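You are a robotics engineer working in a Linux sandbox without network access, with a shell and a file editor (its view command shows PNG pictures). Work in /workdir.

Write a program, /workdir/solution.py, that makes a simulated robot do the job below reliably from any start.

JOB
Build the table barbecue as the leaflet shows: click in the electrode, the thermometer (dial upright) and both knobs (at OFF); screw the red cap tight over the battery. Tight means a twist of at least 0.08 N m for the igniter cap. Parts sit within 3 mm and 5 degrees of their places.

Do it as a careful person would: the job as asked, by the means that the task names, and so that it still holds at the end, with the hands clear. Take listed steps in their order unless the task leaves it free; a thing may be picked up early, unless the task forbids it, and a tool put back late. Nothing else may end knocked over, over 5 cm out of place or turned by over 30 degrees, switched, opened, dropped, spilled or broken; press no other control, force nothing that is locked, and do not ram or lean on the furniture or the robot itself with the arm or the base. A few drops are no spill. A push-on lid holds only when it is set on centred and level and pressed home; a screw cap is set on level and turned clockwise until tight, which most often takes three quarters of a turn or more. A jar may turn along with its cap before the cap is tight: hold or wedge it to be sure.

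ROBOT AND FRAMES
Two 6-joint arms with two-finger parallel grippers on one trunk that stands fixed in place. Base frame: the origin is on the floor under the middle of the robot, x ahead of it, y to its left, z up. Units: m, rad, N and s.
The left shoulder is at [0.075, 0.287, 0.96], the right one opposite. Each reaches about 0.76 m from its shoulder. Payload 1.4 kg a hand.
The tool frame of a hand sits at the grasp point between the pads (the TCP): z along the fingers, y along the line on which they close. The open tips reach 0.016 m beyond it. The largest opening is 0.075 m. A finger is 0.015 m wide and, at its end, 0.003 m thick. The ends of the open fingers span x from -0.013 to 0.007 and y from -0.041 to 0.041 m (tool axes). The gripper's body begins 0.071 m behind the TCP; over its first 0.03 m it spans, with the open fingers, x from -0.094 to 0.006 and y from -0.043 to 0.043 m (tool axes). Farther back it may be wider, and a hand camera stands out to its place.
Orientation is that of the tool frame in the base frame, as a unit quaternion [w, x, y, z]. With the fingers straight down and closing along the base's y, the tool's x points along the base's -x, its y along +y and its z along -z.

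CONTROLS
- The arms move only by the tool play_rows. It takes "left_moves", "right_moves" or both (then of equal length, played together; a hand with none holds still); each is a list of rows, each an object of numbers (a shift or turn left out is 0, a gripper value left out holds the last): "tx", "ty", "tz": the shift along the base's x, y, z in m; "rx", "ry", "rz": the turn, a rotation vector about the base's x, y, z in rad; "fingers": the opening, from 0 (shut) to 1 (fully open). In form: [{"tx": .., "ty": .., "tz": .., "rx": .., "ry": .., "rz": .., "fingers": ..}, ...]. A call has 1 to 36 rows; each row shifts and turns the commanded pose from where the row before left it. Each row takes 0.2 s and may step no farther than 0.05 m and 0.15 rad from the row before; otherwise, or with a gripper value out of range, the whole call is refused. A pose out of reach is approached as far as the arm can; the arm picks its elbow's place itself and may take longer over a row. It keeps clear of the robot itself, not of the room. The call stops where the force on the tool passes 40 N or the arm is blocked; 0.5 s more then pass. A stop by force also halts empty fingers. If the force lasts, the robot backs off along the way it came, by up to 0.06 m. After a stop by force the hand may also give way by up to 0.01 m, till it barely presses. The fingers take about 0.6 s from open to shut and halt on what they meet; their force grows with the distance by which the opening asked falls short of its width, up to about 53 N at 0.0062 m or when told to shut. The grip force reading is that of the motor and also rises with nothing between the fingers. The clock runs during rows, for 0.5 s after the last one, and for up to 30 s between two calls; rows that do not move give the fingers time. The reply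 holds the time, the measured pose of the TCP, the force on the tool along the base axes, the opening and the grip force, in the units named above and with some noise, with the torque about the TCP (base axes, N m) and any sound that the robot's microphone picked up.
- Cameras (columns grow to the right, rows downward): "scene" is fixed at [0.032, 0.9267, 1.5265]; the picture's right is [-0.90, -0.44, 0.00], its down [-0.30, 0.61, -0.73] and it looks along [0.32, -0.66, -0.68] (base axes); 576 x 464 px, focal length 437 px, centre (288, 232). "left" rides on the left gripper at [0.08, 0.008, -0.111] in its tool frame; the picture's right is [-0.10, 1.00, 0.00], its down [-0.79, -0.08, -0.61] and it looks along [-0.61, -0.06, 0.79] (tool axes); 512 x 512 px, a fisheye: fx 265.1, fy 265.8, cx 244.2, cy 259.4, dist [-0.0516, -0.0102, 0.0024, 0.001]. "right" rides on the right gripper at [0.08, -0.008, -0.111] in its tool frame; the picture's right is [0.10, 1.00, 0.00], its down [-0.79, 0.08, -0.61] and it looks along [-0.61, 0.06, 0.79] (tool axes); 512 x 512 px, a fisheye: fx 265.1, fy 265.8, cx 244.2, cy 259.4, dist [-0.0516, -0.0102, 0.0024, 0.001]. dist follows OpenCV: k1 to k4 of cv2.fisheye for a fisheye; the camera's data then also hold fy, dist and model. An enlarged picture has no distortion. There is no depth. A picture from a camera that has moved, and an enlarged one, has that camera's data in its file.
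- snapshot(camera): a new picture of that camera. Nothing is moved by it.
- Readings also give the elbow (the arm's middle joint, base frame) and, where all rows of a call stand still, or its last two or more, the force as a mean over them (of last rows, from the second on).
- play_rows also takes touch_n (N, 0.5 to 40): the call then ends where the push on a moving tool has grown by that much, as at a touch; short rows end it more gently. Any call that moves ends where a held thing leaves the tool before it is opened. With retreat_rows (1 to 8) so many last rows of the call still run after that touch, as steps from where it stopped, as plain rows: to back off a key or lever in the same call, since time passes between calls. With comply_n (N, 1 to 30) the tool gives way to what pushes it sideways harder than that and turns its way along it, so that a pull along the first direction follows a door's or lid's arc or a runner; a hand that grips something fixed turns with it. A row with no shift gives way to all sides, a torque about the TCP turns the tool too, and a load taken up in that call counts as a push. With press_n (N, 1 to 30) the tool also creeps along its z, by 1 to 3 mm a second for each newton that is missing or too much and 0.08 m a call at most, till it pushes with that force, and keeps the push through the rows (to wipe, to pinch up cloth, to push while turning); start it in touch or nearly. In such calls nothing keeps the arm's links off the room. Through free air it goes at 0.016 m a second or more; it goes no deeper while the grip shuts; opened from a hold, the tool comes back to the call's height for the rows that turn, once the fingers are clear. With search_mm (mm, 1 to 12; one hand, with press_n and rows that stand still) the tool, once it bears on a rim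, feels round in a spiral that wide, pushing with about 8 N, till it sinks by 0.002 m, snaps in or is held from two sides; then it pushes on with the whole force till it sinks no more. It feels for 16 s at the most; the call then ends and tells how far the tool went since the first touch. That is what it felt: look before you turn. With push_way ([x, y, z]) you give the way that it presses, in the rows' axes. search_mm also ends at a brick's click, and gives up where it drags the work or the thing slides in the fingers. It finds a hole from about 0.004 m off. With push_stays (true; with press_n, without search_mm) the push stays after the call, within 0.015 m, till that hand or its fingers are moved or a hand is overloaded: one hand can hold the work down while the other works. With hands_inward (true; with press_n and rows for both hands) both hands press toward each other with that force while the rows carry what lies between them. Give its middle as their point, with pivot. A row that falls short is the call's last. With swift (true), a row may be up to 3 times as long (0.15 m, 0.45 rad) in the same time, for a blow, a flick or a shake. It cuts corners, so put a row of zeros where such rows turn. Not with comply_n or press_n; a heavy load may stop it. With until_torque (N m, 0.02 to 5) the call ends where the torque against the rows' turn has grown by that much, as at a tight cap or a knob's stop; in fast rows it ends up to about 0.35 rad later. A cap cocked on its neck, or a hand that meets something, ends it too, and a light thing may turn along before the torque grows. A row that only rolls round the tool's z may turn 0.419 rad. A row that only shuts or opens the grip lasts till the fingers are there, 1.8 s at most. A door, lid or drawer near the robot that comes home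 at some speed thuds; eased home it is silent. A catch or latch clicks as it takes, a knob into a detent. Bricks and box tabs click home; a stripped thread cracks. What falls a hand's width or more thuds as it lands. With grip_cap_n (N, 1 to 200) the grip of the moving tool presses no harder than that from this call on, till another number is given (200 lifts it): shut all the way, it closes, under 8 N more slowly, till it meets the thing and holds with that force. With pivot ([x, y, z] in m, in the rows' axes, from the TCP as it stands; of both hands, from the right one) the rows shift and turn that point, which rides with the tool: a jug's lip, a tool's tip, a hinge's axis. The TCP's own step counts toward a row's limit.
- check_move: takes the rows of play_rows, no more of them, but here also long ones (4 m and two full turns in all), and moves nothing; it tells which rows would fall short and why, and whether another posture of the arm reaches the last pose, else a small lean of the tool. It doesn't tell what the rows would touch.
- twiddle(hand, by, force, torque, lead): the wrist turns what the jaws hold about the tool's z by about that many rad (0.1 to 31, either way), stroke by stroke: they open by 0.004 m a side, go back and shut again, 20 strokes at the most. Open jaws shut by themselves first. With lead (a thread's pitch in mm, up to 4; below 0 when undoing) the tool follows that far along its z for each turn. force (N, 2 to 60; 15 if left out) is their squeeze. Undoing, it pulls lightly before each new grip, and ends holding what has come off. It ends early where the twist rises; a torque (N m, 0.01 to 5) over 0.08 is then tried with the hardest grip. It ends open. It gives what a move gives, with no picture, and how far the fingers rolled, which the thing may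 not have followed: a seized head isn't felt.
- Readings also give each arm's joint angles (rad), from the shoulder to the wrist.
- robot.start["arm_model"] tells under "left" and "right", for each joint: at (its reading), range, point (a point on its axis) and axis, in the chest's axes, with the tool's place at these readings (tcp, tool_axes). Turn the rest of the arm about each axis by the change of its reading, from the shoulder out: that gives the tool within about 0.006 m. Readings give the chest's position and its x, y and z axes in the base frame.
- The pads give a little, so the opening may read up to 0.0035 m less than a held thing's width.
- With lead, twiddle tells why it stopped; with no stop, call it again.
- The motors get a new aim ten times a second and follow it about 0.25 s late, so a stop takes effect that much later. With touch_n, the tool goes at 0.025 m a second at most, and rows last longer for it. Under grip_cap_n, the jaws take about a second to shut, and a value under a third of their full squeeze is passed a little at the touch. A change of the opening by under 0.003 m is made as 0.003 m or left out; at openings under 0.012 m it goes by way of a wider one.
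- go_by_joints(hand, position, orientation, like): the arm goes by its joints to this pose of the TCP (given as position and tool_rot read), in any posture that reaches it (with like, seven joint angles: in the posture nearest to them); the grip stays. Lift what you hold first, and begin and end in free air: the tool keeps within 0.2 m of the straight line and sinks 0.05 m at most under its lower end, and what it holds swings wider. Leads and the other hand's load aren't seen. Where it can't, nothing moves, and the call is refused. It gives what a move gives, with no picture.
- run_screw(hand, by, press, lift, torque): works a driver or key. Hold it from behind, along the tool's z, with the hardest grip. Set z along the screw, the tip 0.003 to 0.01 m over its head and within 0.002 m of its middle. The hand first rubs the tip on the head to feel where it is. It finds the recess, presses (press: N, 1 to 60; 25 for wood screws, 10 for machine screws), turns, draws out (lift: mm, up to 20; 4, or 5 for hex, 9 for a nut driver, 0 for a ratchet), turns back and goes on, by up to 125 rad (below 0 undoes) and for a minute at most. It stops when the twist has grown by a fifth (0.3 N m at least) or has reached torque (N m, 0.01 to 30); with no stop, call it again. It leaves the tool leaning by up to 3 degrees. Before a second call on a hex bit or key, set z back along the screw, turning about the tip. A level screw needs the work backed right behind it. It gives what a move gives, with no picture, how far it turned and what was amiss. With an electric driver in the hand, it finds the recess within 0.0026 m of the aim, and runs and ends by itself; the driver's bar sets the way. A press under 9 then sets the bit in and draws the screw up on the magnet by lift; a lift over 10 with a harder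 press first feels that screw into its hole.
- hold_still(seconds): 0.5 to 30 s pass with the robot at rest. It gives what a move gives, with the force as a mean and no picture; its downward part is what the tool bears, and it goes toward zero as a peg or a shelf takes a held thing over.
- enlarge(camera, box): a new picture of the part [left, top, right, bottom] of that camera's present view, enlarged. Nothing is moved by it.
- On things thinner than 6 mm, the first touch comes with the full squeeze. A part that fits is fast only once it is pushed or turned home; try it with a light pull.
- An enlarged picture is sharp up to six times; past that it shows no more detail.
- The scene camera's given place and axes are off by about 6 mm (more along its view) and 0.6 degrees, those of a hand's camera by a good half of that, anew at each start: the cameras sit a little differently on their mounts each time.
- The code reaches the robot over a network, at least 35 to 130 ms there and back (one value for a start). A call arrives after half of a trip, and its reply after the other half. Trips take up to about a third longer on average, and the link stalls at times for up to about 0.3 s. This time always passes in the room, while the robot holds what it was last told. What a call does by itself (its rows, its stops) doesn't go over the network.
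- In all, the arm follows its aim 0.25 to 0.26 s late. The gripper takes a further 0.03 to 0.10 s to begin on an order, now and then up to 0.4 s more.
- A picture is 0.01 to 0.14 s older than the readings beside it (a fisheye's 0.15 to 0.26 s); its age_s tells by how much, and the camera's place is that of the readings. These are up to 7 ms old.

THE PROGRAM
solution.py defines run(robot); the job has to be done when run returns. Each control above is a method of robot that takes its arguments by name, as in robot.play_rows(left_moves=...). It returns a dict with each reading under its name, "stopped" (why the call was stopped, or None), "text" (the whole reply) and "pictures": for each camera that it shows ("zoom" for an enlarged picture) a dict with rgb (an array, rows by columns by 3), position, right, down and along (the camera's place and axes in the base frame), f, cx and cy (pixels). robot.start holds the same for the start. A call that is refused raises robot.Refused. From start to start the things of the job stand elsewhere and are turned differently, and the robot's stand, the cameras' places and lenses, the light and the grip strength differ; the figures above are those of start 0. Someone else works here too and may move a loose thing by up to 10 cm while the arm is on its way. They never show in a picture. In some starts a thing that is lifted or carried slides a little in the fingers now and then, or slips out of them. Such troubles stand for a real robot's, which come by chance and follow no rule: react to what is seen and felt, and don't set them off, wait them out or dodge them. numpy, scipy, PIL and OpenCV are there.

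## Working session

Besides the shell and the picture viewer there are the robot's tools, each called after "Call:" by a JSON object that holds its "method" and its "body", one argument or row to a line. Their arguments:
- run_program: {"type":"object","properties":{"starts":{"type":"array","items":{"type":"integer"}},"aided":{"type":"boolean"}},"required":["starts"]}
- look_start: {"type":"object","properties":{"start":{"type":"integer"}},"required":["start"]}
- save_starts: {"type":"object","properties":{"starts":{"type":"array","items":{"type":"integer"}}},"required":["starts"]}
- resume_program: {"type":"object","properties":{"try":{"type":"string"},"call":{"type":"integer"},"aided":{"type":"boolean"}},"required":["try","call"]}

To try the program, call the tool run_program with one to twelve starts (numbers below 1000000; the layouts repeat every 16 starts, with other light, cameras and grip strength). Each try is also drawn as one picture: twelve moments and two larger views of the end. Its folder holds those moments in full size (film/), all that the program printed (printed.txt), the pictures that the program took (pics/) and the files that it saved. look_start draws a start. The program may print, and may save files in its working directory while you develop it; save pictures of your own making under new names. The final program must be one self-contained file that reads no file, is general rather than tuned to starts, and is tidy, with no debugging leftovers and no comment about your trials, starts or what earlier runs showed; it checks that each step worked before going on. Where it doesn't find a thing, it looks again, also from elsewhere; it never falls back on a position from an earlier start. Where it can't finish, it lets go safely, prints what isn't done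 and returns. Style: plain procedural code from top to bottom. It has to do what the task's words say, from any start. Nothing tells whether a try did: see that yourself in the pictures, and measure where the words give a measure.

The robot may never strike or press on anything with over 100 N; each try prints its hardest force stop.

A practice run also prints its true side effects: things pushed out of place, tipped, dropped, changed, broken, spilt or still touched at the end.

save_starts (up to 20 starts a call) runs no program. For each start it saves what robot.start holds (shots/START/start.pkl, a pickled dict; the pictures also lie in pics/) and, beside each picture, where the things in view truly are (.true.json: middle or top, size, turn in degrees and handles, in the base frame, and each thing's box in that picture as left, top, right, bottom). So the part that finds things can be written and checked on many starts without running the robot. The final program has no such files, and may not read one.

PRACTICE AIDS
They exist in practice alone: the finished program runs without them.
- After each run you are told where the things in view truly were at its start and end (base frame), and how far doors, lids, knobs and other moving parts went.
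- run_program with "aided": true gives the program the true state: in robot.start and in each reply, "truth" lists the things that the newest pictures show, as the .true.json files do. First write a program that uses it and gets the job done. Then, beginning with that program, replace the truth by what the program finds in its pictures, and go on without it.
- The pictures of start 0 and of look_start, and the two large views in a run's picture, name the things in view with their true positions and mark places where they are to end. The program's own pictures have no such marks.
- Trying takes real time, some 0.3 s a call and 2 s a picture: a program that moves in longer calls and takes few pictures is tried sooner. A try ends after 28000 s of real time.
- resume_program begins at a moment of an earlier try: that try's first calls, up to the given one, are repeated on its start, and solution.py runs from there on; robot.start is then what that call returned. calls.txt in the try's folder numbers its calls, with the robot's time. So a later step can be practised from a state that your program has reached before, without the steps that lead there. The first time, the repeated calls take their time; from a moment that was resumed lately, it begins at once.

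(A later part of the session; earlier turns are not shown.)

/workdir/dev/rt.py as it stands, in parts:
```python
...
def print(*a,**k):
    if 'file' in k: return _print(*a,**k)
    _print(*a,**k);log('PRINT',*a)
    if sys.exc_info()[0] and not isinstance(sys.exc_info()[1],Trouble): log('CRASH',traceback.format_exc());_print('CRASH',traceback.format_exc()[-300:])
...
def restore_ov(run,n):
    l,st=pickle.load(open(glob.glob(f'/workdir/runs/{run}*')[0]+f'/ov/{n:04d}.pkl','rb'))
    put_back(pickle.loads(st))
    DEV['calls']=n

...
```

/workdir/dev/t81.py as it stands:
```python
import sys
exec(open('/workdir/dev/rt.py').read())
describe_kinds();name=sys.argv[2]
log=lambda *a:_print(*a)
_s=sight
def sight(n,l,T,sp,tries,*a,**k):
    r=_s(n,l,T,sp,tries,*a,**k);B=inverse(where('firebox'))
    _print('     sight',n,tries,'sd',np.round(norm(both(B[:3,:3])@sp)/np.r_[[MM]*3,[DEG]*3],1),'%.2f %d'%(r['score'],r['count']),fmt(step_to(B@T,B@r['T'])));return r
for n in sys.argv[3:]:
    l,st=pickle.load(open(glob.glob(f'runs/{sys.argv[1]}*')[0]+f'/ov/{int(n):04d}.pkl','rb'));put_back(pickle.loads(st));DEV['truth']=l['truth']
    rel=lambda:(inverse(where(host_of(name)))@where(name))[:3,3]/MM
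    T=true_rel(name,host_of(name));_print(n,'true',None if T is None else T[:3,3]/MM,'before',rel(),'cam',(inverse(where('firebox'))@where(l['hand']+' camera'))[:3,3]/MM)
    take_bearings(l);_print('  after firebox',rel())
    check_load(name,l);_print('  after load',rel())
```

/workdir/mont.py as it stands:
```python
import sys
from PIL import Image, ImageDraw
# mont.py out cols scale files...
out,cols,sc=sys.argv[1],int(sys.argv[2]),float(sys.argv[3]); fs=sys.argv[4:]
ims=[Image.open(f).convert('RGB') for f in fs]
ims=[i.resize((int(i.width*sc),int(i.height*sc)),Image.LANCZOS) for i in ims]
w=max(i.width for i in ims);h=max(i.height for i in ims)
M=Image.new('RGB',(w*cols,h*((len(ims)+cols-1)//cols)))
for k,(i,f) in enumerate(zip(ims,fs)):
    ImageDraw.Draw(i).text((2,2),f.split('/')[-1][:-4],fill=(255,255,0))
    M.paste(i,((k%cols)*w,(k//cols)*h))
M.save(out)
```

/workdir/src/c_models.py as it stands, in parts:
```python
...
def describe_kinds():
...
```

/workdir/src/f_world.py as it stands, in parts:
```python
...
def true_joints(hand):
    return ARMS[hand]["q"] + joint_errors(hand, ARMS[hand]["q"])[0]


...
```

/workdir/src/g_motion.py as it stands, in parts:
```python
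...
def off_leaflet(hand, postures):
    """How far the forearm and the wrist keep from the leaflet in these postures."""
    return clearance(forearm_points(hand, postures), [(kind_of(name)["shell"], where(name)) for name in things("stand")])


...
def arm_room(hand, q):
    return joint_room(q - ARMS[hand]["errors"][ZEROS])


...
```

View /workdir/runs/052_start80/film.png

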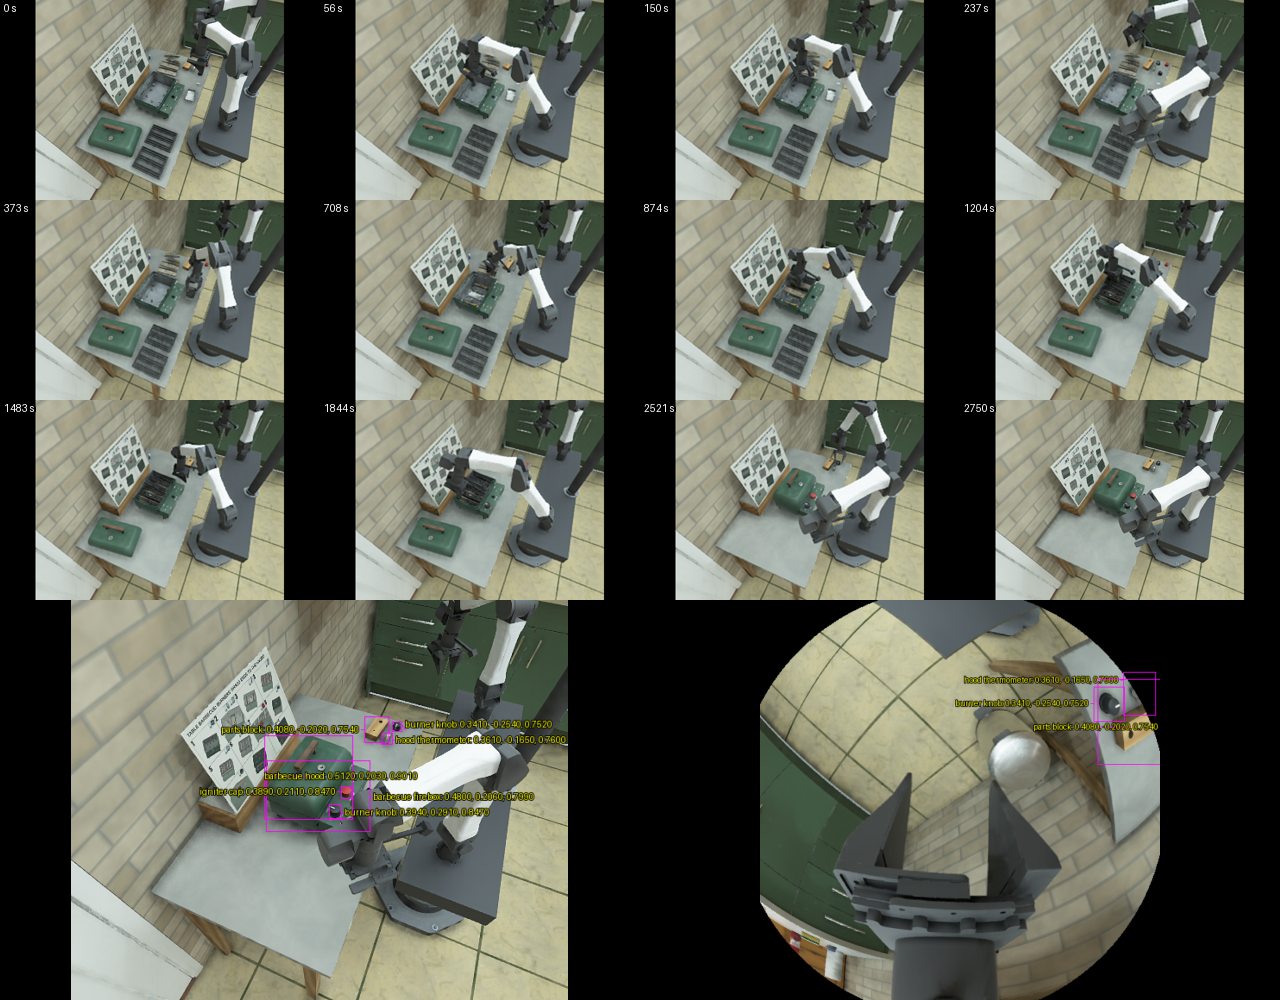

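```bash
cd /workdir && W=160 ./lg 052_start80 680 760 | grep -v "see firebox\| > " | head -75
```

```text
 680 1039 see grate 2 680 W True 0.66 730 -0.3 0.0 0.0 |0.6 0.2 0.3
 680 1039 held -0.3 0.0 -0.5 |-0.6 -0.5 -0.2
 680 1039 friction [0.7 3.4 1. 5. 4.2 4.9] [0.7 4.7 0.6 6.4 4.2 4.6]
 680 1039 SAVE took grate 2 real 901
 680 1039 FEED_IN grate 2 roll 0
 680 1039 TRAVEL left [505. 144. 918.] tilt 9
 683 1046 see grate 2 683 W True 0.52 700 0.0 -0.0 0.0 |0.2 0.0 0.0
 683 1046 SEAT grate 2 believed -0.4 0.4 61.8 |-0.7 0.1 0.1 true [-0. 1. 62.5] tilt 0 yaw -180
 685 1052 see grate 2 685 W True 0.56 714 0.0 -0.0 0.0 |0.1 -0.0 0.0
 685 1052 SEAT grate 2 believed -0.3 0.0 31.4 |-0.2 0.4 0.2 true [-1. 0.9 31.5] tilt 0 yaw -180
 685 1052 home_in 0 calls [0.1 0.2 -1.1] -> [0.1 0.2 -1.1] rot [0.4 0.2 0.2]
 687 1057 see grate 2 687 W True 0.53 712 -0.0 -0.0 -0.0 |0.0 -0.0 0.0
 687 1057 SEAT grate 2 believed 0.0 -0.7 24.7 |0.4 -0.1 -0.2 true [-0. 1. 24.5] tilt 0 yaw -180
 690 1065 home_in 3 calls [-0.7 -0. 0.7] -> [1.7 -1.1 1.2] rot [-0.3 -0.5 -0.2]
 691 1065 see grate 2 691 W True 0.52 704 0.0 -0.0 -0.0 |0.0 -0.0 -0.0
 691 1065 SEAT grate 2 believed 1.5 2.5 25.7 |0.7 -0.4 -0.2 true [0.9 2. 24.5] tilt 0 yaw -180
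 694 1073 home_in 3 calls [2.4 -1.6 1.7] -> [0.1 0.4 0.5] rot [-0.3 -0.3 -0.3]
 695 1073 see grate 2 695 W True 0.57 715 -1.6 0.1 -0.5 |0.1 -0.4 0.1
 695 1073 SEAT grate 2 believed -0.2 -0.7 24.7 |0.9 -0.2 -0.3 true [-1. 0.9 23.5] tilt 0 yaw -180
 695 1073 home_in 0 calls [-0.6 0.2 0.7] -> [-0.6 0.2 0.7] rot [-0.3 -0.9 -0.3]
 704 1088 lower 9 calls [-0.6 0.2 28.7] -> [2.6 -0.7 14.1] rot [-0.1 -0.6 -0.4]
 705 1088 see grate 2 705 W True 0.47 680 2.6 -0.1 0.5 |-0.3 -6.5 0.1
 705 1088 SEAT grate 2 believed -0.4 4.7 10.4 |6.9 0.1 -0.4 true [-0.3 5. 0.5] tilt 7 yaw -180
 707 1094 see grate 2 707 W True 0.54 732 -0.3 0.0 -0.3 |0.1 -0.3 -0.0
 707 1094 SEAT grate 2 believed -1.2 -0.5 31.2 |5.8 0.2 -0.3 true [-1.9 0. 23.5] tilt 6 yaw -180
 709 1101 home_in 2 calls [-0.4 1.2 -1.3] -> [-0.5 1. -0.1] rot [0.8 -1.7 -0.2]
 710 1101 see grate 2 710 W True 0.56 737 -0.2 0.0 -0.0 |0.1 -0.1 0.0
 710 1101 SEAT grate 2 believed -0.8 0.5 33.2 |2.0 0.9 -0.3 true [-1. 1.1 30.5] tilt 0 yaw -180
 711 1105 home_in 1 calls [0.5 0.8 0.7] -> [-0.3 0.4 0.1] rot [1.1 -1.1 -0.4]
 712 1105 see grate 2 712 W True 0.56 734 -0.1 0.0 -0.0 |0.1 -0.0 0.0
 712 1105 SEAT grate 2 believed -0.4 0.5 33.1 |1.3 1.2 -0.4 true [-1.1 2.1 30.5] tilt 0 yaw -180
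 712 1105 home_in 0 calls [0.5 0.4 0.6] -> [0.5 0.4 0.6] rot [1.1 -1.3 -0.4]
 714 1110 see grate 2 714 W True 0.58 731 -0.1 -0.0 -0.0 |0.0 -0.0 -0.0
 714 1110 SEAT grate 2 believed -0.7 -1.1 24.6 |-0.1 0.1 0.1 true [-0.9 0.1 24.5] tilt 0 yaw -180
 717 1116 home_in 3 calls [-1. 0.7 0.6] -> [-0.3 0.3 0.3] rot [0.1 0.2 0.1]
 718 1116 see grate 2 718 W True 0.58 727 -0.1 -0.0 -0.0 |0.1 -0.0 -0.0
 718 1116 SEAT grate 2 believed -0.2 0.1 24.6 |-0.0 0.1 0.0 true [-1. 1.1 24.5] tilt 0 yaw -180
 718 1116 home_in 0 calls [0.1 0.2 0.6] -> [0.1 0.2 0.6] rot [0.1 0. 0.]
 719 1120 lower 1 calls [0.1 0.2 28.6] -> [-2.6 1. 22.8] rot [0.4 0.8 0.1]
 720 1120 see grate 2 720 W True 0.58 725 0.1 -0.0 -0.0 |-0.0 0.0 -0.0
 720 1120 SEAT grate 2 believed -1.4 -3.7 18.1 |-1.1 0.4 0.1 true [-1.8 -2. 16.5] tilt 0 yaw -180
 723 1125 home_in 3 calls [-3.6 1.6 -5.9] -> [2.8 -0.9 3.9] rot [-0.1 -0.7 0.1]
 724 1125 see grate 2 724 W True 0.51 724 0.1 -0.0 -0.0 |-0.0 0.0 -0.0
 724 1125 SEAT grate 2 believed 1.2 4.2 28.6 |1.0 -0.2 -0.1 true [0.7 5.2 27.5] tilt 0 yaw -180
 727 1133 home_in 3 calls [4.1 -1.5 4.6] -> [-1.7 1. -4.9] rot [0.3 1. 0.]
 728 1133 see grate 2 728 W True 0.59 733 -0.0 0.0 0.0 |0.0 0.0 -0.0
 728 1133 SEAT grate 2 believed -0.5 -1.6 19.1 |-1.0 0.2 -0.0 true [-0.9 0.1 17.5] tilt 0 yaw -180
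 729 1136 home_in 1 calls [-1.5 0.5 -4.9] -> [-0. 0.4 -1.] rot [0. 0.2 0.1]
 730 1136 see grate 2 730 W True 0.57 732 -1.2 0.0 -0.3 |0.1 0.0 -0.1
 730 1136 SEAT grate 2 believed -0.5 -1.6 22.5 |-0.3 0.1 0.1 true [-1. 1.1 21.5] tilt 0 yaw -180
 732 1141 home_in 2 calls [-1.5 0.6 -1.5] -> [-0. -0.3 -0.6] rot [0.1 -0. -0.]
 734 1144 lower 2 calls [-0. -0.3 27.4] -> [2.9 -1.2 23.3] rot [0. -0.3 -0.]
 735 1144 see grate 2 735 W True 0.54 726 -4.2 0.2 -0.9 |-0.0 -0.2 0.0
 735 1144 SEAT grate 2 believed 0.9 -0.6 18.8 |0.7 0.0 0.2 true [0.7 6.2 18.5] tilt 0 yaw -180
 738 1152 home_in 3 calls [-0.6 -0.9 -5.2] -> [1.4 -0.8 1.1] rot [-0.1 -1.2 0.2]
 739 1152 see grate 2 739 W True 0.52 753 -0.5 0.0 0.5 |-0.0 -0.0 -0.0
 739 1152 SEAT grate 2 believed 0.8 1.7 26.2 |1.4 -0.2 0.2 true [0.4 9.2 24.5] tilt 0 yaw -179
 742 1159 home_in 3 calls [1.7 -0.9 2.2] -> [-1.9 0.2 -2.] rot [0. -0.5 0.2]
 743 1159 see grate 2 743 W True 0.51 716 0.1 -0.0 0.1 |0.0 -0.2 -0.0
 743 1159 SEAT grate 2 believed -0.2 -1.6 22.3 |0.8 0.1 0.1 true [-1.3 5.1 21.5] tilt 0 yaw -180
 746 1166 home_in 3 calls [-1.5 0.3 -1.7] -> [4. -1.1 6.] rot [-0.5 -2.5 0.2]
 747 1166 see grate 2 747 W True 0.50 785 1.7 -0.1 0.2 |-0.0 -0.6 0.0
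 747 1166 SEAT grate 2 believed 0.9 5.4 29.9 |3.1 -0.4 0.2 true [0.3 11.2 24.5] tilt 3 yaw -180
 750 1174 home_in 3 calls [5.4 -1.3 5.9] -> [4.1 -1.2 6.7] rot [-0.4 -2.6 0.1]
 757 1182 lower 7 calls [4.1 -1.2 34.7] -> [1.1 0.8 15.9] rot [0.2 -0.4 0.1]
 758 1182 see grate 2 758 W True 0.50 752 4.2 -0.2 0.7 |-0.4 -6.8 0.2
 758 1182 SEAT grate 2 believed -0.5 4.3 12.5 |7.3 0.2 0.3 true [-0.4 6. 0.5] tilt 7 yaw -180
 758 1182 TROUBLE feed_in out of reach
 758 1182 PRINT grate: out of reach
 758 1182 RECOVER grate
 758 1182 BACK_OFF left
 758 1182 TRAVEL left [471. 203. 986.] tilt 11
 758 1182 TROUBLE travel no free way
 758 1182 CHECK_LAYER grate
 759 1182 see grate 1 759 W True 0.62 657 0.2 -0.0 -0.4 |-0.5 0.0 0.0
```

```bash
cd /workdir && W=160 ./lg 052_start80 695 704 | grep " > "; W=160 ./lg 052_start80 718 757 | grep " > " | head -40; python dev/t81.py 052_start80 "grate 2" 735 | grep -v "firebox"; python - <<'E'
exec(open('/workdir/dev/rt.py').read())
describe_kinds()
for n in (685,695,735,758):
    restore_ov('052_start80',n);q=true_joints('left');print(n,q/DEG,'room',arm_room('left',q),'leaflet',off_leaflet('left',q[None])/MM, ARMS['left']['errors'][:6]/DEG)
E
python mont.py v/a.png 2 1 runs/052_start80/ov/0695.png runs/052_start80/ov/0705.png runs/052_start80/ov/0730.png runs/052_start80/ov/0735.png
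```

```text
 696 1078 > [0.4 -0.1 -2.5] did [0.3 0.1 -2.2] at [-0.4 0.3 26.5] F [-4. 1.2 -5.9] 
 697 1079 > [0.2 -0.2 -2.5] did [1.3 -0.1 -3.2] at [0.9 0.3 23.4] F [-5.1 1.7 -5.3] 
 698 1081 > [-0.5 -0.2 -2.5] did [0.4 -1.1 -2.3] at [1.4 -0.8 21.1] F [2.5 -1.4 -1.3] 
 699 1082 > [-0.8 0.5 -2.5] did [1.3 -0.1 -2.1] at [2.6 -0.9 19.] F [1.8 -1. -1.1] 
 700 1083 > [-1.6 0.5 -2.5] did [0. 0.3 -1.6] at [2.6 -0.6 17.4] F [1.8 -0.6 -1.] 
 701 1084 > [-0.7 0.3 -2.5] did [-0.6 -0.1 -1.2] at [2.1 -0.6 16.2] F [-0.4 -0.2 -1.1] 
 702 1086 > [0. 0.4 -2.5] did [-0.3 0.2 -1.8] at [1.7 -0.5 14.4] F [-5.7 1.3 -2.] 
 703 1087 > [0. 0.3 -2.5] w [-0.6 0. 0.] did [1.2 0.3 -0.1] at [2.9 -0.2 14.3] F [4. -1.1 6.4] 
 704 1088 > [0. 0. 3.3] did [-0.3 -0.6 -0.2] at [2.6 -0.7 14.1] F [1.5 -1.5 -3.1] 
 719 1120 > [-0.1 -0.1 -2.5] did [-2.7 0.8 -5.7] at [-2.6 1. 22.8] F [5.6 -1.9 -3.5] 
 721 1123 > [3.5 -1.5 5.6] did [8. -3.2 13.6] at [4.4 -1.6 7.7] F [-3.9 1.1 -5.8] 
 722 1124 > [-4.2 1.5 -7.3] did [-5.9 1.9 -9.9] at [-1.5 0.3 -2.2] F [-0.2 -0. -4.6] 
 723 1125 > [1.3 -0.2 1.8] did [4.4 -1.1 6.1] at [2.8 -0.9 3.9] F [-3.4 1.1 -5.9] 
 725 1130 > [-3.9 1.4 -4.4] did [-8. 2.3 -9.7] at [-3.9 0.8 -5.1] F [5.2 -1.6 -5.] 
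 726 1131 > [3.7 -0.8 4.8] did [6.4 -1.4 9.1] at [2.6 -0.6 4.] F [-3. 0.8 -5.6] 
 727 1133 > [-2.4 0.6 -3.8] did [-4.3 1.6 -8.9] at [-1.7 1. -4.9] F [-0.4 0.2 -4.7] 
 729 1136 > [1.5 -0.5 4.6] did [1.5 -0.1 3.9] at [-0. 0.4 -1.] F [3.2 -0.8 -5.7] 
 731 1140 > [1.2 -0.5 1.2] did [-0.2 -0.2 1.6] at [-1.7 0.4 0.1] F [1.1 -0.5 -6.1] 
 732 1141 > [1.3 -0.3 -0.1] did [1.6 -0.7 -0.7] at [-0. -0.3 -0.6] F [-0.4 -0.3 -4.9] 
 733 1143 > [0. 0.2 -2.5] did [-2.3 1. -4.5] at [-2.4 0.7 22.9] F [-1. 0.1 -5.3] 
 734 1144 > [1.4 -0.4 -2.5] did [5.3 -1.8 0.4] at [2.9 -1.2 23.3] F [-1.5 -0. -2.9] 
 736 1150 > [0.6 0.9 4.9] did [-1.2 1.7 3.] at [-1.8 0.8 -2.2] F [4.2 -1.4 -5.3] 
 737 1151 > [1.5 -0.7 1.9] did [0.7 0.1 1.9] at [-1.1 0.9 -0.3] F [2.7 -0.4 -5.7] 
 738 1152 > [0.8 -0.7 0.2] did [2.5 -1.7 1.4] at [1.4 -0.8 1.1] F [-3.6 1.3 -5.5] 
 740 1157 > [-1.5 0.8 -1.9] did [-2. 0.5 -4.4] at [-0.2 -0.3 -2.2] F [-1. -0.2 -4.7] 
 741 1158 > [0.2 0.3 1.7] did [-1.3 0.7 1.9] at [-1.5 0.4 -0.3] F [1.2 -0.5 -5.7] 
 742 1159 > [1.1 -0.3 0.2] did [-0.5 -0.2 -1.8] at [-1.9 0.2 -2.] F [-1.8 0.2 -6.1] 
 744 1164 > [1.2 -0.2 1.4] did [2.9 -0.5 3.5] at [1.3 -0.2 1.8] F [-4.3 1.3 -5.8] 
 745 1165 > [-1.1 0.2 -1.4] did [-4.8 1.3 -7.] at [-3.5 1.1 -5.3] F [5. -2.1 -4.2] 
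 746 1166 > [3.3 -1.1 5.] did [7.5 -2.2 11.3] at [4. -1.1 6.] F [1.9 -0.9 -5.7] 
 748 1171 > [-5.1 1.2 -5.6] did [-6.9 1.9 -2.9] at [-1.5 0.6 2.9] F [-0.5 0.2 -5.4] 
 749 1172 > [1.4 -0.6 -2.6] did [-1.4 0.2 -7.9] at [-2.9 0.8 -4.9] F [-4. 1.5 -5.7] 
 750 1174 > [2.8 -0.8 4.7] did [7. -2. 11.6] at [4.1 -1.2 6.7] F [-2.3 0.8 -6.] 
 751 1175 > [-2.5 0.7 -2.5] did [-6.1 2. -9.3] at [-2. 0.7 25.3] F [5.7 -1.6 -5.2] 
 752 1176 > [1.2 -0.4 -2.5] did [3.6 -1.7 -4.4] at [1.7 -1. 20.9] F [-4.4 1.2 -5.7] 
 753 1178 > [-1. 0.6 -2.5] w [0.6 0. 0.] did [0.6 0.5 0.2] at [2.3 -0.5 21.1] F [-3.8 0.9 -3.] 
 754 1179 > [-0. 0. -2.5] w [0.6 0. -0.] did [0.2 -0.4 -4.9] at [2.5 -0.9 16.2] F [3.2 -1.8 -1.3] 
 755 1180 > [-0.7 0.6 -2.5] w [0.6 0. -0.] did [0.5 0.4 -1.1] at [3. -0.5 15.1] F [2.4 -1.2 -0.5] 
 756 1181 > [0. 0.3 -2.5] w [0.4 0. -0.] did [0.5 0.5 0.3] at [3.5 0. 15.4] F [4.8 -1.2 3.7] 
 757 1182 > [0. 0. 2.2] did [-2.4 0.8 0.5] at [1.1 0.8 15.9] F [3.8 -0.8 -4.9] 
735 true [ 63.7   5.  116. ] before [ 64.    1.7 116.8] cam [ 53.3 -80.  240.9]
     sight grate 2 1 sd [0.2 0.6 0.8 0.3 0.3 0.2] 0.42 739 -0.0 -0.1 0.3 |0.2 0.0 0.0
     sight grate 2 5 sd [0.2 1.  0.8 6.  0.3 0.3] 0.42 735 -0.1 -0.2 0.4 |0.3 0.0 0.0
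     sight grate 2 5 sd [0.3 1.  4.2 1.6 0.5 0.5] 0.53 726 -0.1 -5.2 0.3 |0.2 0.0 0.1
     sight grate 2 5 sd [0.4 2.2 2.2 4.  1.  1. ] 0.54 726 -0.0 -5.3 0.3 |0.2 0.0 0.0
see grate 2 735 W True 0.54 726 -4.2 0.2 -0.9 |-0.0 -0.2 0.0
  after load [ 64.   -1.8 116.3]
685 [18.1 50.2 52.9 67.6 92.  14.7] room 0.2135439985155525 leaflet [30.] [-0.2  0.1 -0.2  0.3  1.4 -2. ]
695 [17.8 49.3 56.2 64.8 91.2 14.1] room 0.24260840480984064 leaflet [30.] [-0.2  0.  -0.2  0.3  1.4 -2. ]
735 [17.1 64.3 29.6 83.3 89.  13.8] room 0.009343290767185819 leaflet [30.] [-0.3  0.  -0.1  0.3  1.4 -2. ]
758 [16.8 67.6 24.9 85.7 89.  13.6] room -0.031408409684515526 leaflet [30.] [-0.3  0.  -0.1  0.3  1.4 -2. ]
```

View /workdir/v/a.png

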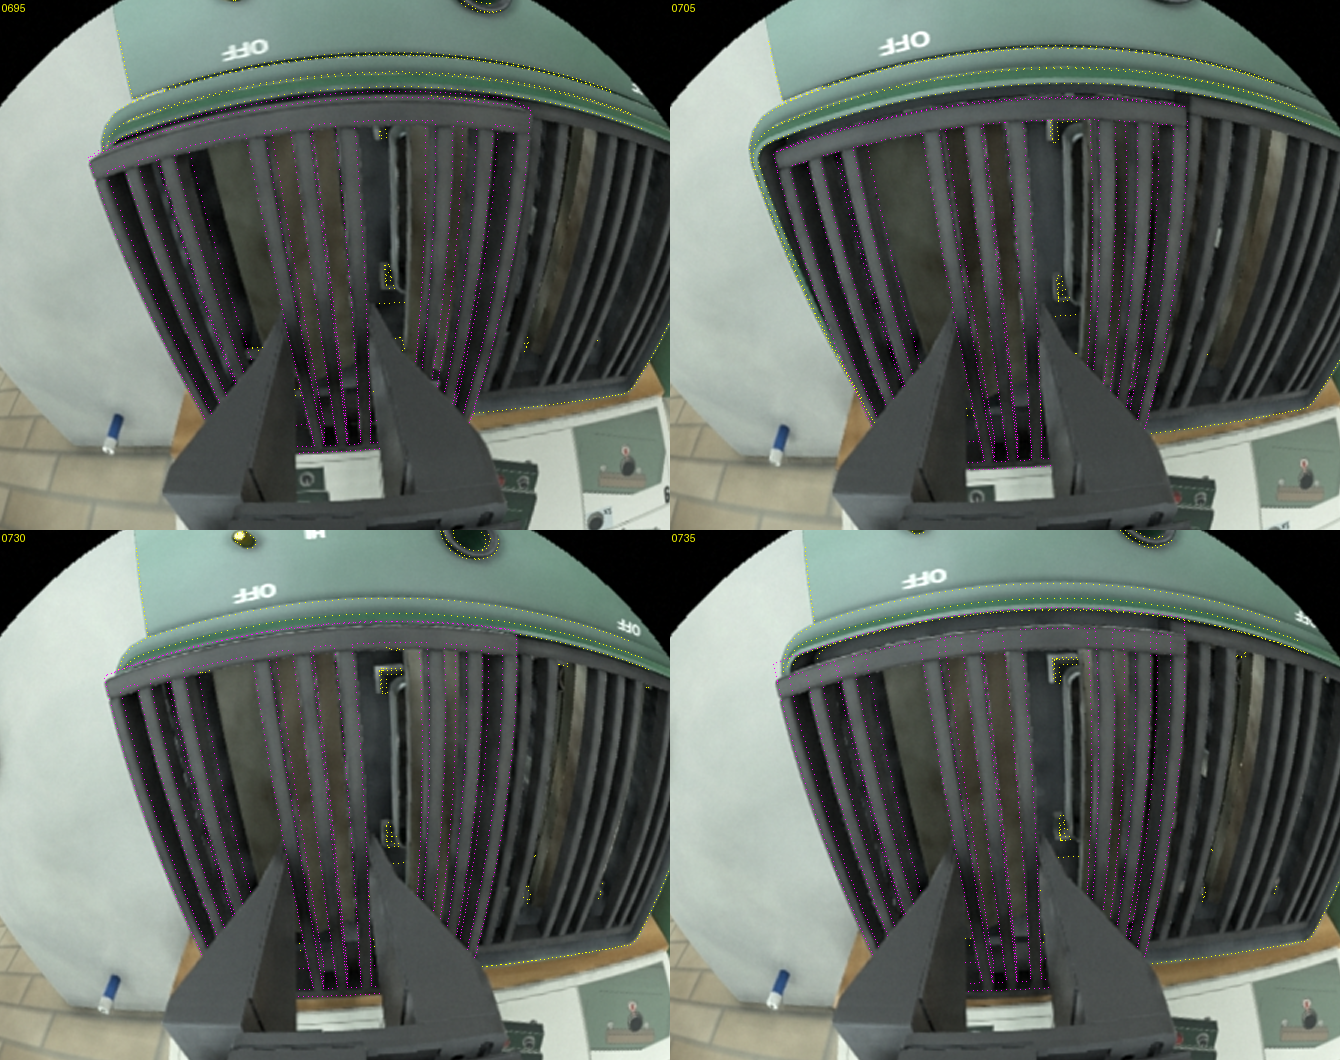

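```bash
cd /workdir && sed -n 347,348p runs/052_start80/log.txt; W=170 ./lg 052_start80 764 1000 | grep -v "see firebox\| > \|home_in\|lower\|friction" | head -120
```

```text
 117   237 FOUND firebox 3/1; hood 3/0; grate 1 4/0; tent 1 3/1; tent 2 3/0; burner 1 4/0; cup 3/0; thermometer 95/80; knob 1 5/1; battery 3/0; electrode 4/0; tent 3 3/1; rack 4/90; burner 2 4/0; grate 2 2/1; cap 5/0; stand [ 0.7 -6.5] MISSING ['knob 2']
 117   237 left [-0.2 -0.1  0.2 -0.4  1.3 -2.   0.   0.   0. ] -3.1 0.1 1.3 |0.2 0.4 -0.2
 764 1182 see grate 1 764 W True 0.65 665 0.0 -0.0 -0.2 |0.0 0.0 0.0
 764 1182 SET_DOWN grate 2 table [365. -20. 0.]
 764 1182 TRAVEL left [367. -19. 788.] tilt 6
 764 1182 TROUBLE travel no free way
 764 1182 TROUBLE set_down no free way
 764 1182 TROUBLE recover no free way
 764 1182 SKIPPED grate
 764 1182 PRINT grate: no free way
 764 1182 TAKE knob 1 left cost 0.0
 764 1182 TRAVEL left [298. -149. 795.] tilt 0
 773 1285 LOSE knob 1
 773 1285 TROUBLE take it is not where it was
 773 1285 PRINT knob: it is not where it was
 773 1285 RECOVER knob
 773 1285 BACK_OFF left
 778 1292 SEARCH ['firebox', 'knob 1', 'knob 2']
 778 1292 TRAVEL right [318. -128. 945.] tilt 0
 778 1292 TRAVEL left [220. 480. 970.] tilt 0
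 782 1310 see thermometer 782 W True 0.78 80 1.4 -0.9 0.1 |-0.2 -0.3 0.2
 782 1310 see rack 782 W True 0.74 210 -0.8 0.5 -0.8 |0.1 0.1 -0.0
 782 1310 see cap 782 W True 0.76 59 -0.5 -0.2 0.2 |-0.0 0.0 0.0
 782 1310 cand knob 1 782 W m 0.85 s 0.71 c 0.35 b 0.71 v 1.00 err 6 118
 783 1310 marks knob 1 783 facing 0.98 peak 0.39 at 116
 783 1310 cand knob 1 783 Z m 1.12 s 0.75 c 0.93 b 0.74 v 1.00 err 7 1
 783 1310 cand knob 2 782 W m 0.00 s 0.42 c -0.22 b 0.30 v 0.46 err 253 120
 783 1310 cand knob 2 782 W m 0.00 s 0.34 c 0.18 b 0.34 v 0.65 err 299 120
 783 1310 stand now [-1.5 -6.] missing 1
 783 1310 TRUE grate [512. 142. 98.] tilt 7
 783 1310 TRAVEL left [468. 192. 957.] tilt 6
 783 1310 TRAVEL right [230. -490. 890.] tilt 0
 786 1320 see stand 786 W True 0.65 92 -0.1 0.2 -0.8 |0.0 0.1 -0.0
 786 1320 stand now [-1.5 -6.] missing 1
 786 1320 TRAVEL left [468. 172. 957.] tilt 11
 788 1326 stand now [-1.5 -6.] missing 1
 788 1326 TRAVEL left [353. 51. 955.] tilt 0
 790 1330 see stand 790 W True 0.85 91 -0.0 -0.3 -0.3 |-0.0 0.0 -0.1
 790 1330 stand now [-1.5 -6.] missing 1
 790 1330 TRAVEL left [359. 494. 956.] tilt 0
 792 1336 see stand 792 W False 0.55 115 0.0 0.0 -0.0 |-0.0 -0.0 0.0
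 792 1336 stand now [-1.5 -6.] missing 1
 792 1336 TRAVEL left [506. 480. 956.] tilt 17
 794 1340 see stand 794 W True 0.60 114 -1.5 -1.0 -1.3 |0.1 0.2 -0.2
 794 1340 stand now [-1.6 -6.] missing 1
 794 1340 TRAVEL right [429. 74. 939.] tilt 34
 794 1340 TRAVEL left [220. 480. 970.] tilt 0
 798 1352 see stand 798 W True 0.66 85 -0.3 -0.4 -1.4 |0.0 0.2 -0.1
 798 1352 cand knob 2 798 W m 0.00 s 0.42 c 0.55 b 0.28 v 0.55 err 278 120
 798 1352 stand now [-1.6 -6.1] missing 1
 798 1352 TRAVEL right [346. -0. 919.] tilt 6
 800 1356 see stand 800 W True 0.81 106 -0.2 -0.2 -0.8 |-0.0 0.1 -0.0
 800 1356 cand knob 2 800 W m 0.35 s 0.34 c 0.02 b 0.54 v 0.80 err 266 120
 800 1356 cand knob 2 800 W m 0.00 s 0.35 c 0.37 b 0.17 v 0.78 err 276 119
 800 1356 stand now [-1.6 -6.1] missing 1
 800 1356 TRAVEL right [489. -90. 951.] tilt 23
 802 1359 see stand 802 W True 0.74 102 0.4 -0.5 0.3 |0.1 0.0 -0.0
 802 1359 cand knob 2 802 W m 0.42 s 0.37 c 0.12 b 0.03 v 0.98 err 273 119
 802 1359 cand knob 2 802 W m 0.00 s 0.40 c 0.29 b 0.18 v 0.79 err 277 121
 802 1359 cand knob 2 802 W m 0.22 s 0.32 c -0.17 b -0.11 v 1.00 err 488 7
 802 1359 stand now [-1.4 -6.1] missing 1
 802 1359 TRAVEL right [370. -177. 915.] tilt 0
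 804 1363 see thermometer 804 W True 0.86 83 -0.3 0.5 -2.1 |0.2 0.1 -0.0
 804 1363 see knob 1 804 W True 0.80 145 0.0 -0.1 -0.0 |0.0 0.0 0.1
 804 1363 see rack 804 W True 0.75 223 0.1 0.1 0.3 |-0.0 -0.0 0.0
 804 1363 see cap 804 W True 0.87 65 -0.0 -0.0 0.1 |-0.0 0.0 -0.0
 804 1363 cand knob 2 804 W m 0.27 s 0.26 c 0.01 b 0.20 v 1.00 err 270 120
 804 1363 cand knob 2 804 W m 0.06 s 0.40 c -0.84 b 0.75 v 1.00 err 70 5
 804 1363 cand knob 2 804 W m 0.26 s 0.29 c -0.04 b -0.05 v 1.00 err 269 120
 804 1363 stand now [-1.4 -6.1] missing 1
 804 1363 TRAVEL right [490. -228. 929.] tilt 40
 806 1367 see stand 806 W True 0.68 137 1.1 -1.6 -0.4 |-0.0 0.1 -0.2
 806 1367 cand knob 2 806 W m 0.18 s 0.26 c -0.20 b 0.02 v 1.00 err 323 121
 806 1367 cand knob 2 806 W m 0.15 s 0.29 c -0.37 b -0.00 v 1.00 err 482 5
 806 1367 cand knob 2 806 W m 0.27 s 0.30 c -0.07 b 0.05 v 0.94 err 279 118
 806 1367 stand now [-1.2 -6.1] missing 1
 806 1367 FIND_FALLEN knob 2
 806 1367 TRAVEL left [459. 195. 957.] tilt 11
 806 1367 TRAVEL right [230. -490. 890.] tilt 0
 809 1377 see stand 809 W True 0.64 79 0.0 0.3 -0.9 |0.0 0.0 0.0
 810 1377 TRAVEL left [476. 216. 958.] tilt 6
 812 1383 see stand 812 W True 0.62 70 -0.1 0.3 -0.1 |-0.0 0.0 0.0
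 813 1383 TRAVEL left [469. 19. 994.] tilt 29
 815 1392 see stand 815 W True 0.91 60 0.3 -1.5 -0.8 |0.0 0.1 -0.3
 816 1392 fallen knob 2 m 0.83 r 0.92 pool 18 at [570.3 162.8 869.8] tilt 121 true [([0.296, -0.149, 0.752], 0), ([0.34, -0.254, 0.752], 0)]
 816 1392 PLAN_FETCH knob 2
 816 1392 TAKE knob 2 left cost 12.3
 816 1392 TRAVEL left [564. 169. 913.] tilt 20
 822 1410 LOSE knob 2
 822 1410 TROUBLE take it is not where it was
 822 1410 PRINT knob: it is not where it was
 822 1410 RECOVER knob
 822 1410 BACK_OFF left
 823 1412 SET_DOWN grate 2 table [365. -20. 0.]
 823 1412 TRAVEL left [367. -19. 788.] tilt 6
 826 1421 see grate 2 826 W False 0.03 574 -0.0 -0.0 -0.0 |0.0 0.0 -0.0
 826 1421 TROUBLE set_down it has shifted in the fingers
 826 1421 TROUBLE recover it has shifted in the fingers
 826 1421 PRINT knob: it has shifted in the fingers
 826 1421 SEARCH ['firebox']
 826 1421 FIND_FALLEN knob 2
 826 1421 TRAVEL left [505. 173. 975.] tilt 23
 837 1447 see stand 837 W True 0.65 91 -0.0 0.1 -0.9 |0.0 0.1 -0.0
 838 1447 TRAVEL left [515. 187. 1022.] tilt 29
 840 1454 see stand 840 W True 0.63 69 -0.1 0.8 -1.1 |0.0 0.1 0.1
 841 1454 TRAVEL left [505. 25. 1018.] tilt 34
 843 1461 see stand 843 W True 0.91 55 -0.7 -0.0 -0.9 |0.0 0.1 -0.0
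 844 1461 fallen knob 2 m 0.80 r 0.94 pool 18 at [439.9 107.1 826.2] tilt 88 true [([0.296, -0.149, 0.752], 0), ([0.34, -0.254, 0.752], 0)]
 844 1461 PLAN_FETCH knob 2
 844 1461 LOSE knob 2
 844 1461 PRINT knob: there is no way to hold it
 844 1461 RECOVER knob
 844 1461 BACK_OFF left
 844 1461 SET_DOWN grate 2 table [365. -20. 0.]
 844 1461 TRAVEL left [367. -19. 788.] tilt 6
 858 1494 LET_GO grate 2
 861 1499 LOSE grate 2
 861 1499 SAVE down grate 2 real 1322
 861 1499 SEARCH ['firebox']
 861 1499 FIND_FALLEN knob 2
 861 1499 TRAVEL left [457. 91. 908.] tilt 6
 867 1511 see stand 867 W True 0.80 70 -0.1 -0.5 0.4 |0.0 -0.0 -0.1
```

```bash
cd /workdir && sed -n 1,30p src/i_find.py; sed -n 225,418p src/i_find.py; cat src/i_gone.py | sed -n 75,128p
```

```text
# ---------------------------------------------------------------- finding things by their colours

# how each paint differs from the table in lightness, two tints and busyness: the mean, then the spread
LOOKS = {"table": (0, 0, 0, -4.2, 0.22, 0.025, 0.035, 0.8), "green": (-0.4, -0.38, 0, -3.7, 0.35, 0.12, 0.08, 1),
         "grey": (-0.35, -0.03, 0.1, -3.5, 0.35, 0.03, 0.04, 0.9), "steel": (0.05, 0.04, -0.05, -2.6, 0.38, 0.08, 0.16, 0.8),
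         "brass": (-0.6, 0.45, -1.4, -2.6, 0.3, 0.15, 0.45, 0.8), "black": (-0.7, -0.03, 0.08, -2.3, 0.3, 0.08, 0.07, 0.8),
         "iron": (-0.55, 0, 0.03, -2.2, 0.3, 0.03, 0.035, 0.55), "shade": (-0.7, 0, 0.03, -2.2, 0.35, 0.03, 0.04, 0.6),
         "white": (0.25, 0.04, -0.04, -2.3, 0.2, 0.035, 0.06, 0.6),
         "red": (-0.4, 1.4, -0.75, -3, 0.35, 0.45, 0.3, 0.9), "blue": (-0.6, -0.3, 0.65, -2.2, 0.35, 0.22, 0.4, 0.6),
         "brown": (-0.55, 0.2, -0.38, -3.1, 0.25, 0.08, 0.13, 0.9), "wood": (-0.3, 0.34, -0.42, -3.4, 0.25, 0.08, 0.1, 0.8),
         "beech": (-0.25, 0.42, -0.8, -3.6, 0.35, 0.1, 0.18, 0.9), "hand": (-0.8, 0.03, 0, -4, 0.3, 0.04, 0.07, 0.7),
         "lime": (-0.3, -0.7, -0.25, -2.1, 0.35, 0.3, 0.2, 0.6), "paper": (0.2, 0.02, -0.05, -3, 0.3, 0.06, 0.08, 1),
         "glare": (0.15, 0.1, -0.08, -3, 0.2, 0.04, 0.1, 0.9)}
STOCK = {"firebox": 1, "hood": 1, "grate": 2, "tent": 3, "rack": 1, "burner": 2, "cup": 1, "thermometer": 1, "knob": 2,
         "cap": 1, "battery": 1, "electrode": 1}
MERITS = {"stand": 0.42, "firebox": 0.7, "hood": 0.75, "rack": 0.6, "cup": 0.55, "thermometer": 0.6}
VIEWS = [("left", -0.26, 0, 0), ("left", -0.24, -0.03, -0.9), ("left", -0.38, -0.12, -0.4), ("left", -0.38, 0.28, 0),
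         ("left", -0.19, 0.3, 0), ("right", -0.26, -0.05, 0.3), ("right", -0.38, -0.22, 0), ("right", -0.19, -0.27, 0),
         ("right", -0.38, -0.4, 0), ("right", -0.14, -0.4, 0)]
# the tone in which the marks of a round thing stand out, and dots (mm) where it is higher (1) or lower (-1) than about them
MARKS = {"knob": (0, [(x, y, 23.7, 1 if abs(x) < 2 else -1) for x in (-3, -1, 1, 3) for y in range(4, 13)]),
         "thermometer": (1, [(*rot_z(-2.4) @ (r, 0, 36), 1) for r in range(4, 14)]
                         + [(*rot_z(a) @ (15, 0, 36), -1) for a in np.linspace(0.82, 1.46, 10)])}
LOST = {}
LOSSES = []
FALLEN = set()
CELL = 0.003
TABLE_MESH = solid([block(-218, -10, 278, 490, -20, 0, "table")])
IN_RACK = 0.006
OVERHEAD = ((0.01, 0.01, 1), (0.7, 0, 1), (-0.7, 0, 1), (0, 0.7, 1), (0, -0.7, 1))
    return (np.average(odds[own], weights=np.bincount(paint[own])[paint[own]] ** -0.6), odds[ring].sum() / (ring.sum() + 10),
            own.sum() / (body == 0).sum())


def turn_to_marks(name, lens, T):
    """The turn about its axis that brings a round thing to where its marks are seen; None if they do not show."""
    tone, dots = MARKS[NODES[name]["kind"]]
    dots, signs = np.array(dots)[:, :3] * MM, np.array(dots)[:, 3]
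    T = inverse(where(lens["hand"] + " camera")) @ T
    eye = carry(inverse(T), np.zeros(3)) - dots.mean(0)
    turns = np.array([spin(a) for a in np.arange(360) * DEG])
    blurred = cv2.GaussianBlur(picture_tones(lens)[..., tone], (0, 0), 0.4 * MM * lens["f"] / norm(eye))
    match = sample(blurred, project(lens, carry(T @ turns, dots))) @ signs / len(signs)
    REPORT_MARKS(name, lens, unit(eye)[2], match)
    return turns[match.argmax()] if unit(eye)[2] > 0.2 and match.max() - np.median(match) > 0.08 else None


def weigh_pose(name, kind_name, lens, guess, T):
    """Enters a thing on the table at a guessed pose, on trial, and fits it to the picture from T; the merit tells how
    much it looks like it."""
    camera = lens["hand"] + " camera"
    leaning = 3.0 if kind_name == "thermometer" else 0.05
    set_node(name, "table", inverse(where("table")) @ guess, doubt(40, 0.3 + leaning / 4, leaning, 30), kind=kind_name,
             wander=WANDERS.get(kind_name, ON_TABLE), seat=None)
    slant = np.diag([0, 0, 1, 1, 1, 0]) @ lever(T[:3, 3] - where("table")[:3, 3]) @ spread_against("table", camera)
    spread = np.c_[slant, doubt(2 + 12 * size_of(kind_name), 0.5 + leaning / 4, leaning, 4), mesh_error(name, camera)]
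    spread = root_of(spread @ spread.T)
    result = sight(name, lens, T, spread, 12 if norm(slant[3]) > DEG else 3, 0.62)
    turn = turn_to_marks(name, lens, result["T"]) if kind_name in MARKS and "box" in lens else None
    if turn is not None:
        T = result["T"] @ turn
        NODES[name]["T"] = NODES[name]["T"] @ turn
        result = sight(name, lens, T, 0.5 * spread + np.outer(np.r_[0, 0, 0, T[:3, 2]], np.r_[0, 0, 0, T[:3, 2]]) * 2 * DEG, 1)
    colour, bare, shown = colour_match(name, lens, result["T"])
    return dict(result, colour=colour, bare=bare, shown=shown, guess=guess, entered=NODES[name]["T"],
                merit=(result["score"] + 0.4 * colour + 0.3 * min(bare, 0))
                * (shown > np.interp(size_of(kind_name), (0.15, 0.25), (0.8, 0.55))))


def forget(name):
    NODES[name].pop("kind", None)
    NODES[name]["parent"] = "table"


def times_lost(name):
    return sum(thing == name for thing, _ in LOSSES)


def lose(name, fallen=False):
    """Gives up what was known of a thing, but for the place about which to look for it. What is lost again and again
    may lie any way up."""
    LOST[name] = middle_of(name) * (1, 1, 0) + (table_height() + 0.02) * UP
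    LOSSES.append((name, LOST[name]))
    if fallen or times_lost(name) > 1 and name != "rack":
        FALLEN.add(name)
    forget(name)


def forget_overlaps(name):
    """A cup or a thermometer that seems to reach into a thing that has just been found was a glint on it."""
    for faint in {"cup", "thermometer"} & set(things()) - {name} if name != "rack" else ():
        dots = carry(where(faint), kind_of(faint)["shell"]["dots"])
        if NODES[faint]["parent"] == "table" and clearance(dots, [(kind_of(name)["shell"], where(name))]) < -4 * MM:
            forget(faint)


def find_one(name, kind_name, lens, places):
    """Enters a thing at the first of these places where it bears a closer look."""
    camera = lens["hand"] + " camera"
    for guesses in places:
        results = sorted((weigh_pose(name, kind_name, lens, T, T) for T in guesses), key=lambda result: -result["merit"])
        best = results[0]
        REPORT(name, lens, best)
        if best["merit"] > 0.48 and kind_name not in ("stand", "firebox", "hood"):
            view = picture(lens["hand"], carry(best["T"], kind_of(name)["mesh"]["points"]))
            best = max((weigh_pose(name, kind_name, view, result["guess"], result["T"]) for result in results
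                        if result["merit"] > best["merit"] - 0.3), key=lambda result: result["merit"])
            REPORT(name, view, best)
        if best["merit"] > MERITS.get(kind_name, 0.65) and best["score"] > np.interp(best["colour"], (0.3, 0.5), (0.48, 0.4)):
            NODES[name]["T"] = best["entered"]
            take_fit(name, camera, best, mesh_error(name, camera))
            forget_overlaps(name)
            return True
        forget(name)
    return False


def find_in(lens, kind_name, area, yaws=np.arange(0, 360, 10) * DEG):
    """Enters the things of one kind that are missing and show in this picture."""
    for name in names_of(kind_name):
        if name not in things():
            places = [group for _, group in likely_poses(kind_name, lens, area, yaws)]
            if kind_name == "thermometer" and things("rack") and share_in_view("rack", lens) > 0.3:
                places.insert(0, [where("rack") @ shift(0, y, IN_RACK) for y in (-0.03, 0.03)])
            if not find_one(name, kind_name, lens, places):
                return


def names_of(kind_name):
    count = STOCK.get(kind_name, 1)
    return [kind_name] if count == 1 else [f"{kind_name} {k + 1}" for k in range(count)]


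def missing():
    return [name for kind_name in STOCK for name in names_of(kind_name) if name not in things()]


def table_points():
    grid = np.stack(np.meshgrid(*np.linspace(TABLETOP[0, :2], TABLETOP[-1, :2], 80).T, [0]), -1).reshape(-1, 3)
    return carry(where("stand"), grid)


def find_stand():
    """The leaflet's stand marks the table's place, and with it the wall's and the cupboard's."""
    ahead = np.stack(np.meshgrid(np.linspace(0.25, 1, 75), np.linspace(-0.3, 0.7, 50), [table_height()]), -1).reshape(-1, 3)
    for hand in HANDS[::-1]:
        travel(hand, PARKED[hand], False)
        lens = dict(RIG["robot"].snapshot(camera="scene")["pictures"]["scene"], hand="scene")
        set_node("scene camera", None, camera_pose(lens), doubt(7, 7, 0.6, 0.6))
        note_table_tone(lens, ahead[ahead[:, 0] < 0.6])
        if "tone" in NODES["scene camera"]:
            find_in(lens, "stand", ahead[ahead[:, 0] > 0.45], np.arange(-15, 16, 5) * DEG)
        if things("stand"):
            return loosen("stand", doubt(12, 0, 0, 0.5))
    raise Trouble("the table is not to be seen")


def table_in_view(hand):
    points = table_points()
    return points[unit(points - where(hand + " camera")[:3, 3]) @ where(hand)[:3, :3] @ GAZE > 0.72]


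def find_firebox_anew(lens):
    """What is known of the firebox is given up only if it is clearly seen elsewhere."""
    node, cov = dict(NODES["firebox"]), BELIEF["cov"].copy()
    forget("firebox")
    find_in(lens, "firebox", table_in_view(lens["hand"]))
    if not things("firebox"):
        NODES["firebox"], BELIEF["cov"] = node, cov


def check_places(lens, *apart):
    """A loose thing that should be in plain view but is not in its place is lost."""
    hand = lens["hand"]
    for name in things(*STOCK) * calibrated(hand):
        offset = carry(inverse(where(hand + " camera")), middle_of(name))
        if NODES[name]["parent"] != "table" or name in apart or times_lost(name) > 2:
            continue
        if norm(offset) > 0.36 or unit(offset)[2] < 0.68:
            continue
        if share_in_view(name, lens) > 0.6 and observe(name, lens, tries=3) is False and not look_closely(name, hand):
            lose(name)


def look_about(hand):
    """Takes a wide picture and checks what is known against it."""
    lens = picture(hand)
    if take_bearings(lens) is False and calibrated(hand):
        find_firebox_anew(lens)
    check_places(lens, "firebox")
    if calibrated(hand):
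        observe("stand", lens, least=0.55)
    return lens


def scan(hand):
    """Looks about and searches the middle of the picture for what is missing."""
    lens, camera = look_about(hand), hand + " camera"
    if not load_of(hand):
        find_own_fingers(hand, lens)
    note_table_tone(lens, table_points())
    for kind_name in STOCK:
        points = table_in_view(hand)
        if len(points) and "tone" in NODES[camera] and (kind_name == "firebox" or calibrated(hand)):
            find_in(lens, kind_name, points)


def scan_from(hand, point, turn):
    try:
        travel(hand, view_of(hand, point, turn))
    except Trouble:
        return
    scan(hand)


def survey(rounds, wanted):
    """Looks over the table from a set of places, turned anew in each round, till the things wanted are found."""
    for extra in rounds:
        for hand, x, y, turn in VIEWS:
            if extra and not set(missing()) & set(wanted):
                return
            scan_from(hand, carry(where("stand"), np.array([x - extra / 20, y, 0.03])), turn + extra)


        FALLEN.add(name)
        set_node(name, "table", raised(T, max(-low, 0)), doubt(1.5, 1.5, 3, 3), wander=ASKEW)


def find_fallen(name, point):
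    """Looks for a thing that may lie any way up near this point, and settles its pose by pictures from three places."""
    kind_name, hand, views, pool = name.split()[0], HANDS[int(point[1] < -0.03)], [], []
    area = table_points()[norm(table_points() - point) < 0.17]
    for aside in ASIDES:
        if len(views) == 3 or len(views) == 2 and not pool:
            break
        try:
            travel(hand, view_of(hand, point + aside, distances=(0.26, 0.22, 0.3, 0.34)))
        except Trouble:
            continue
        lens = look_about(hand)
        note_table_tone(lens, table_points())
        guesses, view = fallen_guesses(name, lens, area), [dict(lens, outlook=outlook(name, lens))]
        set_node(name, "table", np.eye(4), ASKEW, kind=kind_name, seat=None)
        results = sorted((weigh_fallen(name, T, [view]) for T in guesses), key=lambda result: -result["rank"])
        pool += [(result, view) for result in results[:6] if result["merit"] > 0.42]
        if pool:
            point = middle_of(name, max((result for result, _ in pool), key=lambda result: result["rank"])["T"])
            ball = point + (0.5 * size_of(kind_name) + 0.012) * np.vstack([np.eye(3), -np.eye(3)])
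            view.append(dict(picture(hand, ball), outlook=view[0]["outlook"]))
        views.append(view)
        forget(name)
    if pool and len(views) > 1:
        NODES[name]["kind"] = kind_name
        best = max((weigh_fallen(name, result["T"], sorted(views, key=lambda view: view is not own)) for result, own in pool),
                   key=lambda result: result["rank"])
        best = max([best] + [weigh_fallen(name, T, views, True) for T in resting_like(name, best["T"])],
                   key=lambda result: result["rank"])
        REPORT_FALLEN(name, best, views, pool)
        enter_fallen(name, best["T"]) if best["merit"] > {"thermometer": 0.56, "tent": 0.7}.get(kind_name, 0.62) else forget(name)


def search(wanted):
    """Looks for what has gone from its place: about that place first, then, if it is wanted now, all over the table."""
    RIG["surveyed"] = False
    for name in sorted(LOST, key=lambda name: name not in FALLEN):
        point = LOST[name]
        for turn, nearer in ((0, 0), (0.6, 0.05), (-0.6, -0.05)) * (name not in FALLEN):
            if name in missing():
                scan_from(HANDS[int(point[1] < -0.03)], point - (nearer, 0, 0), turn)
        if name in missing() and name.split()[0] in SEATS:
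            find_fallen(name, point)
        del LOST[name]
    survey((0.2,), wanted)
    for _, x, y, _ in VIEWS:
        for name in set(missing()) & set(wanted) - {"firebox"}:
            find_fallen(name, carry(where("stand"), np.array([x, y, 0.03])))
    survey((-0.3, 0.7), wanted)
    RIG["surveyed"] = True
```

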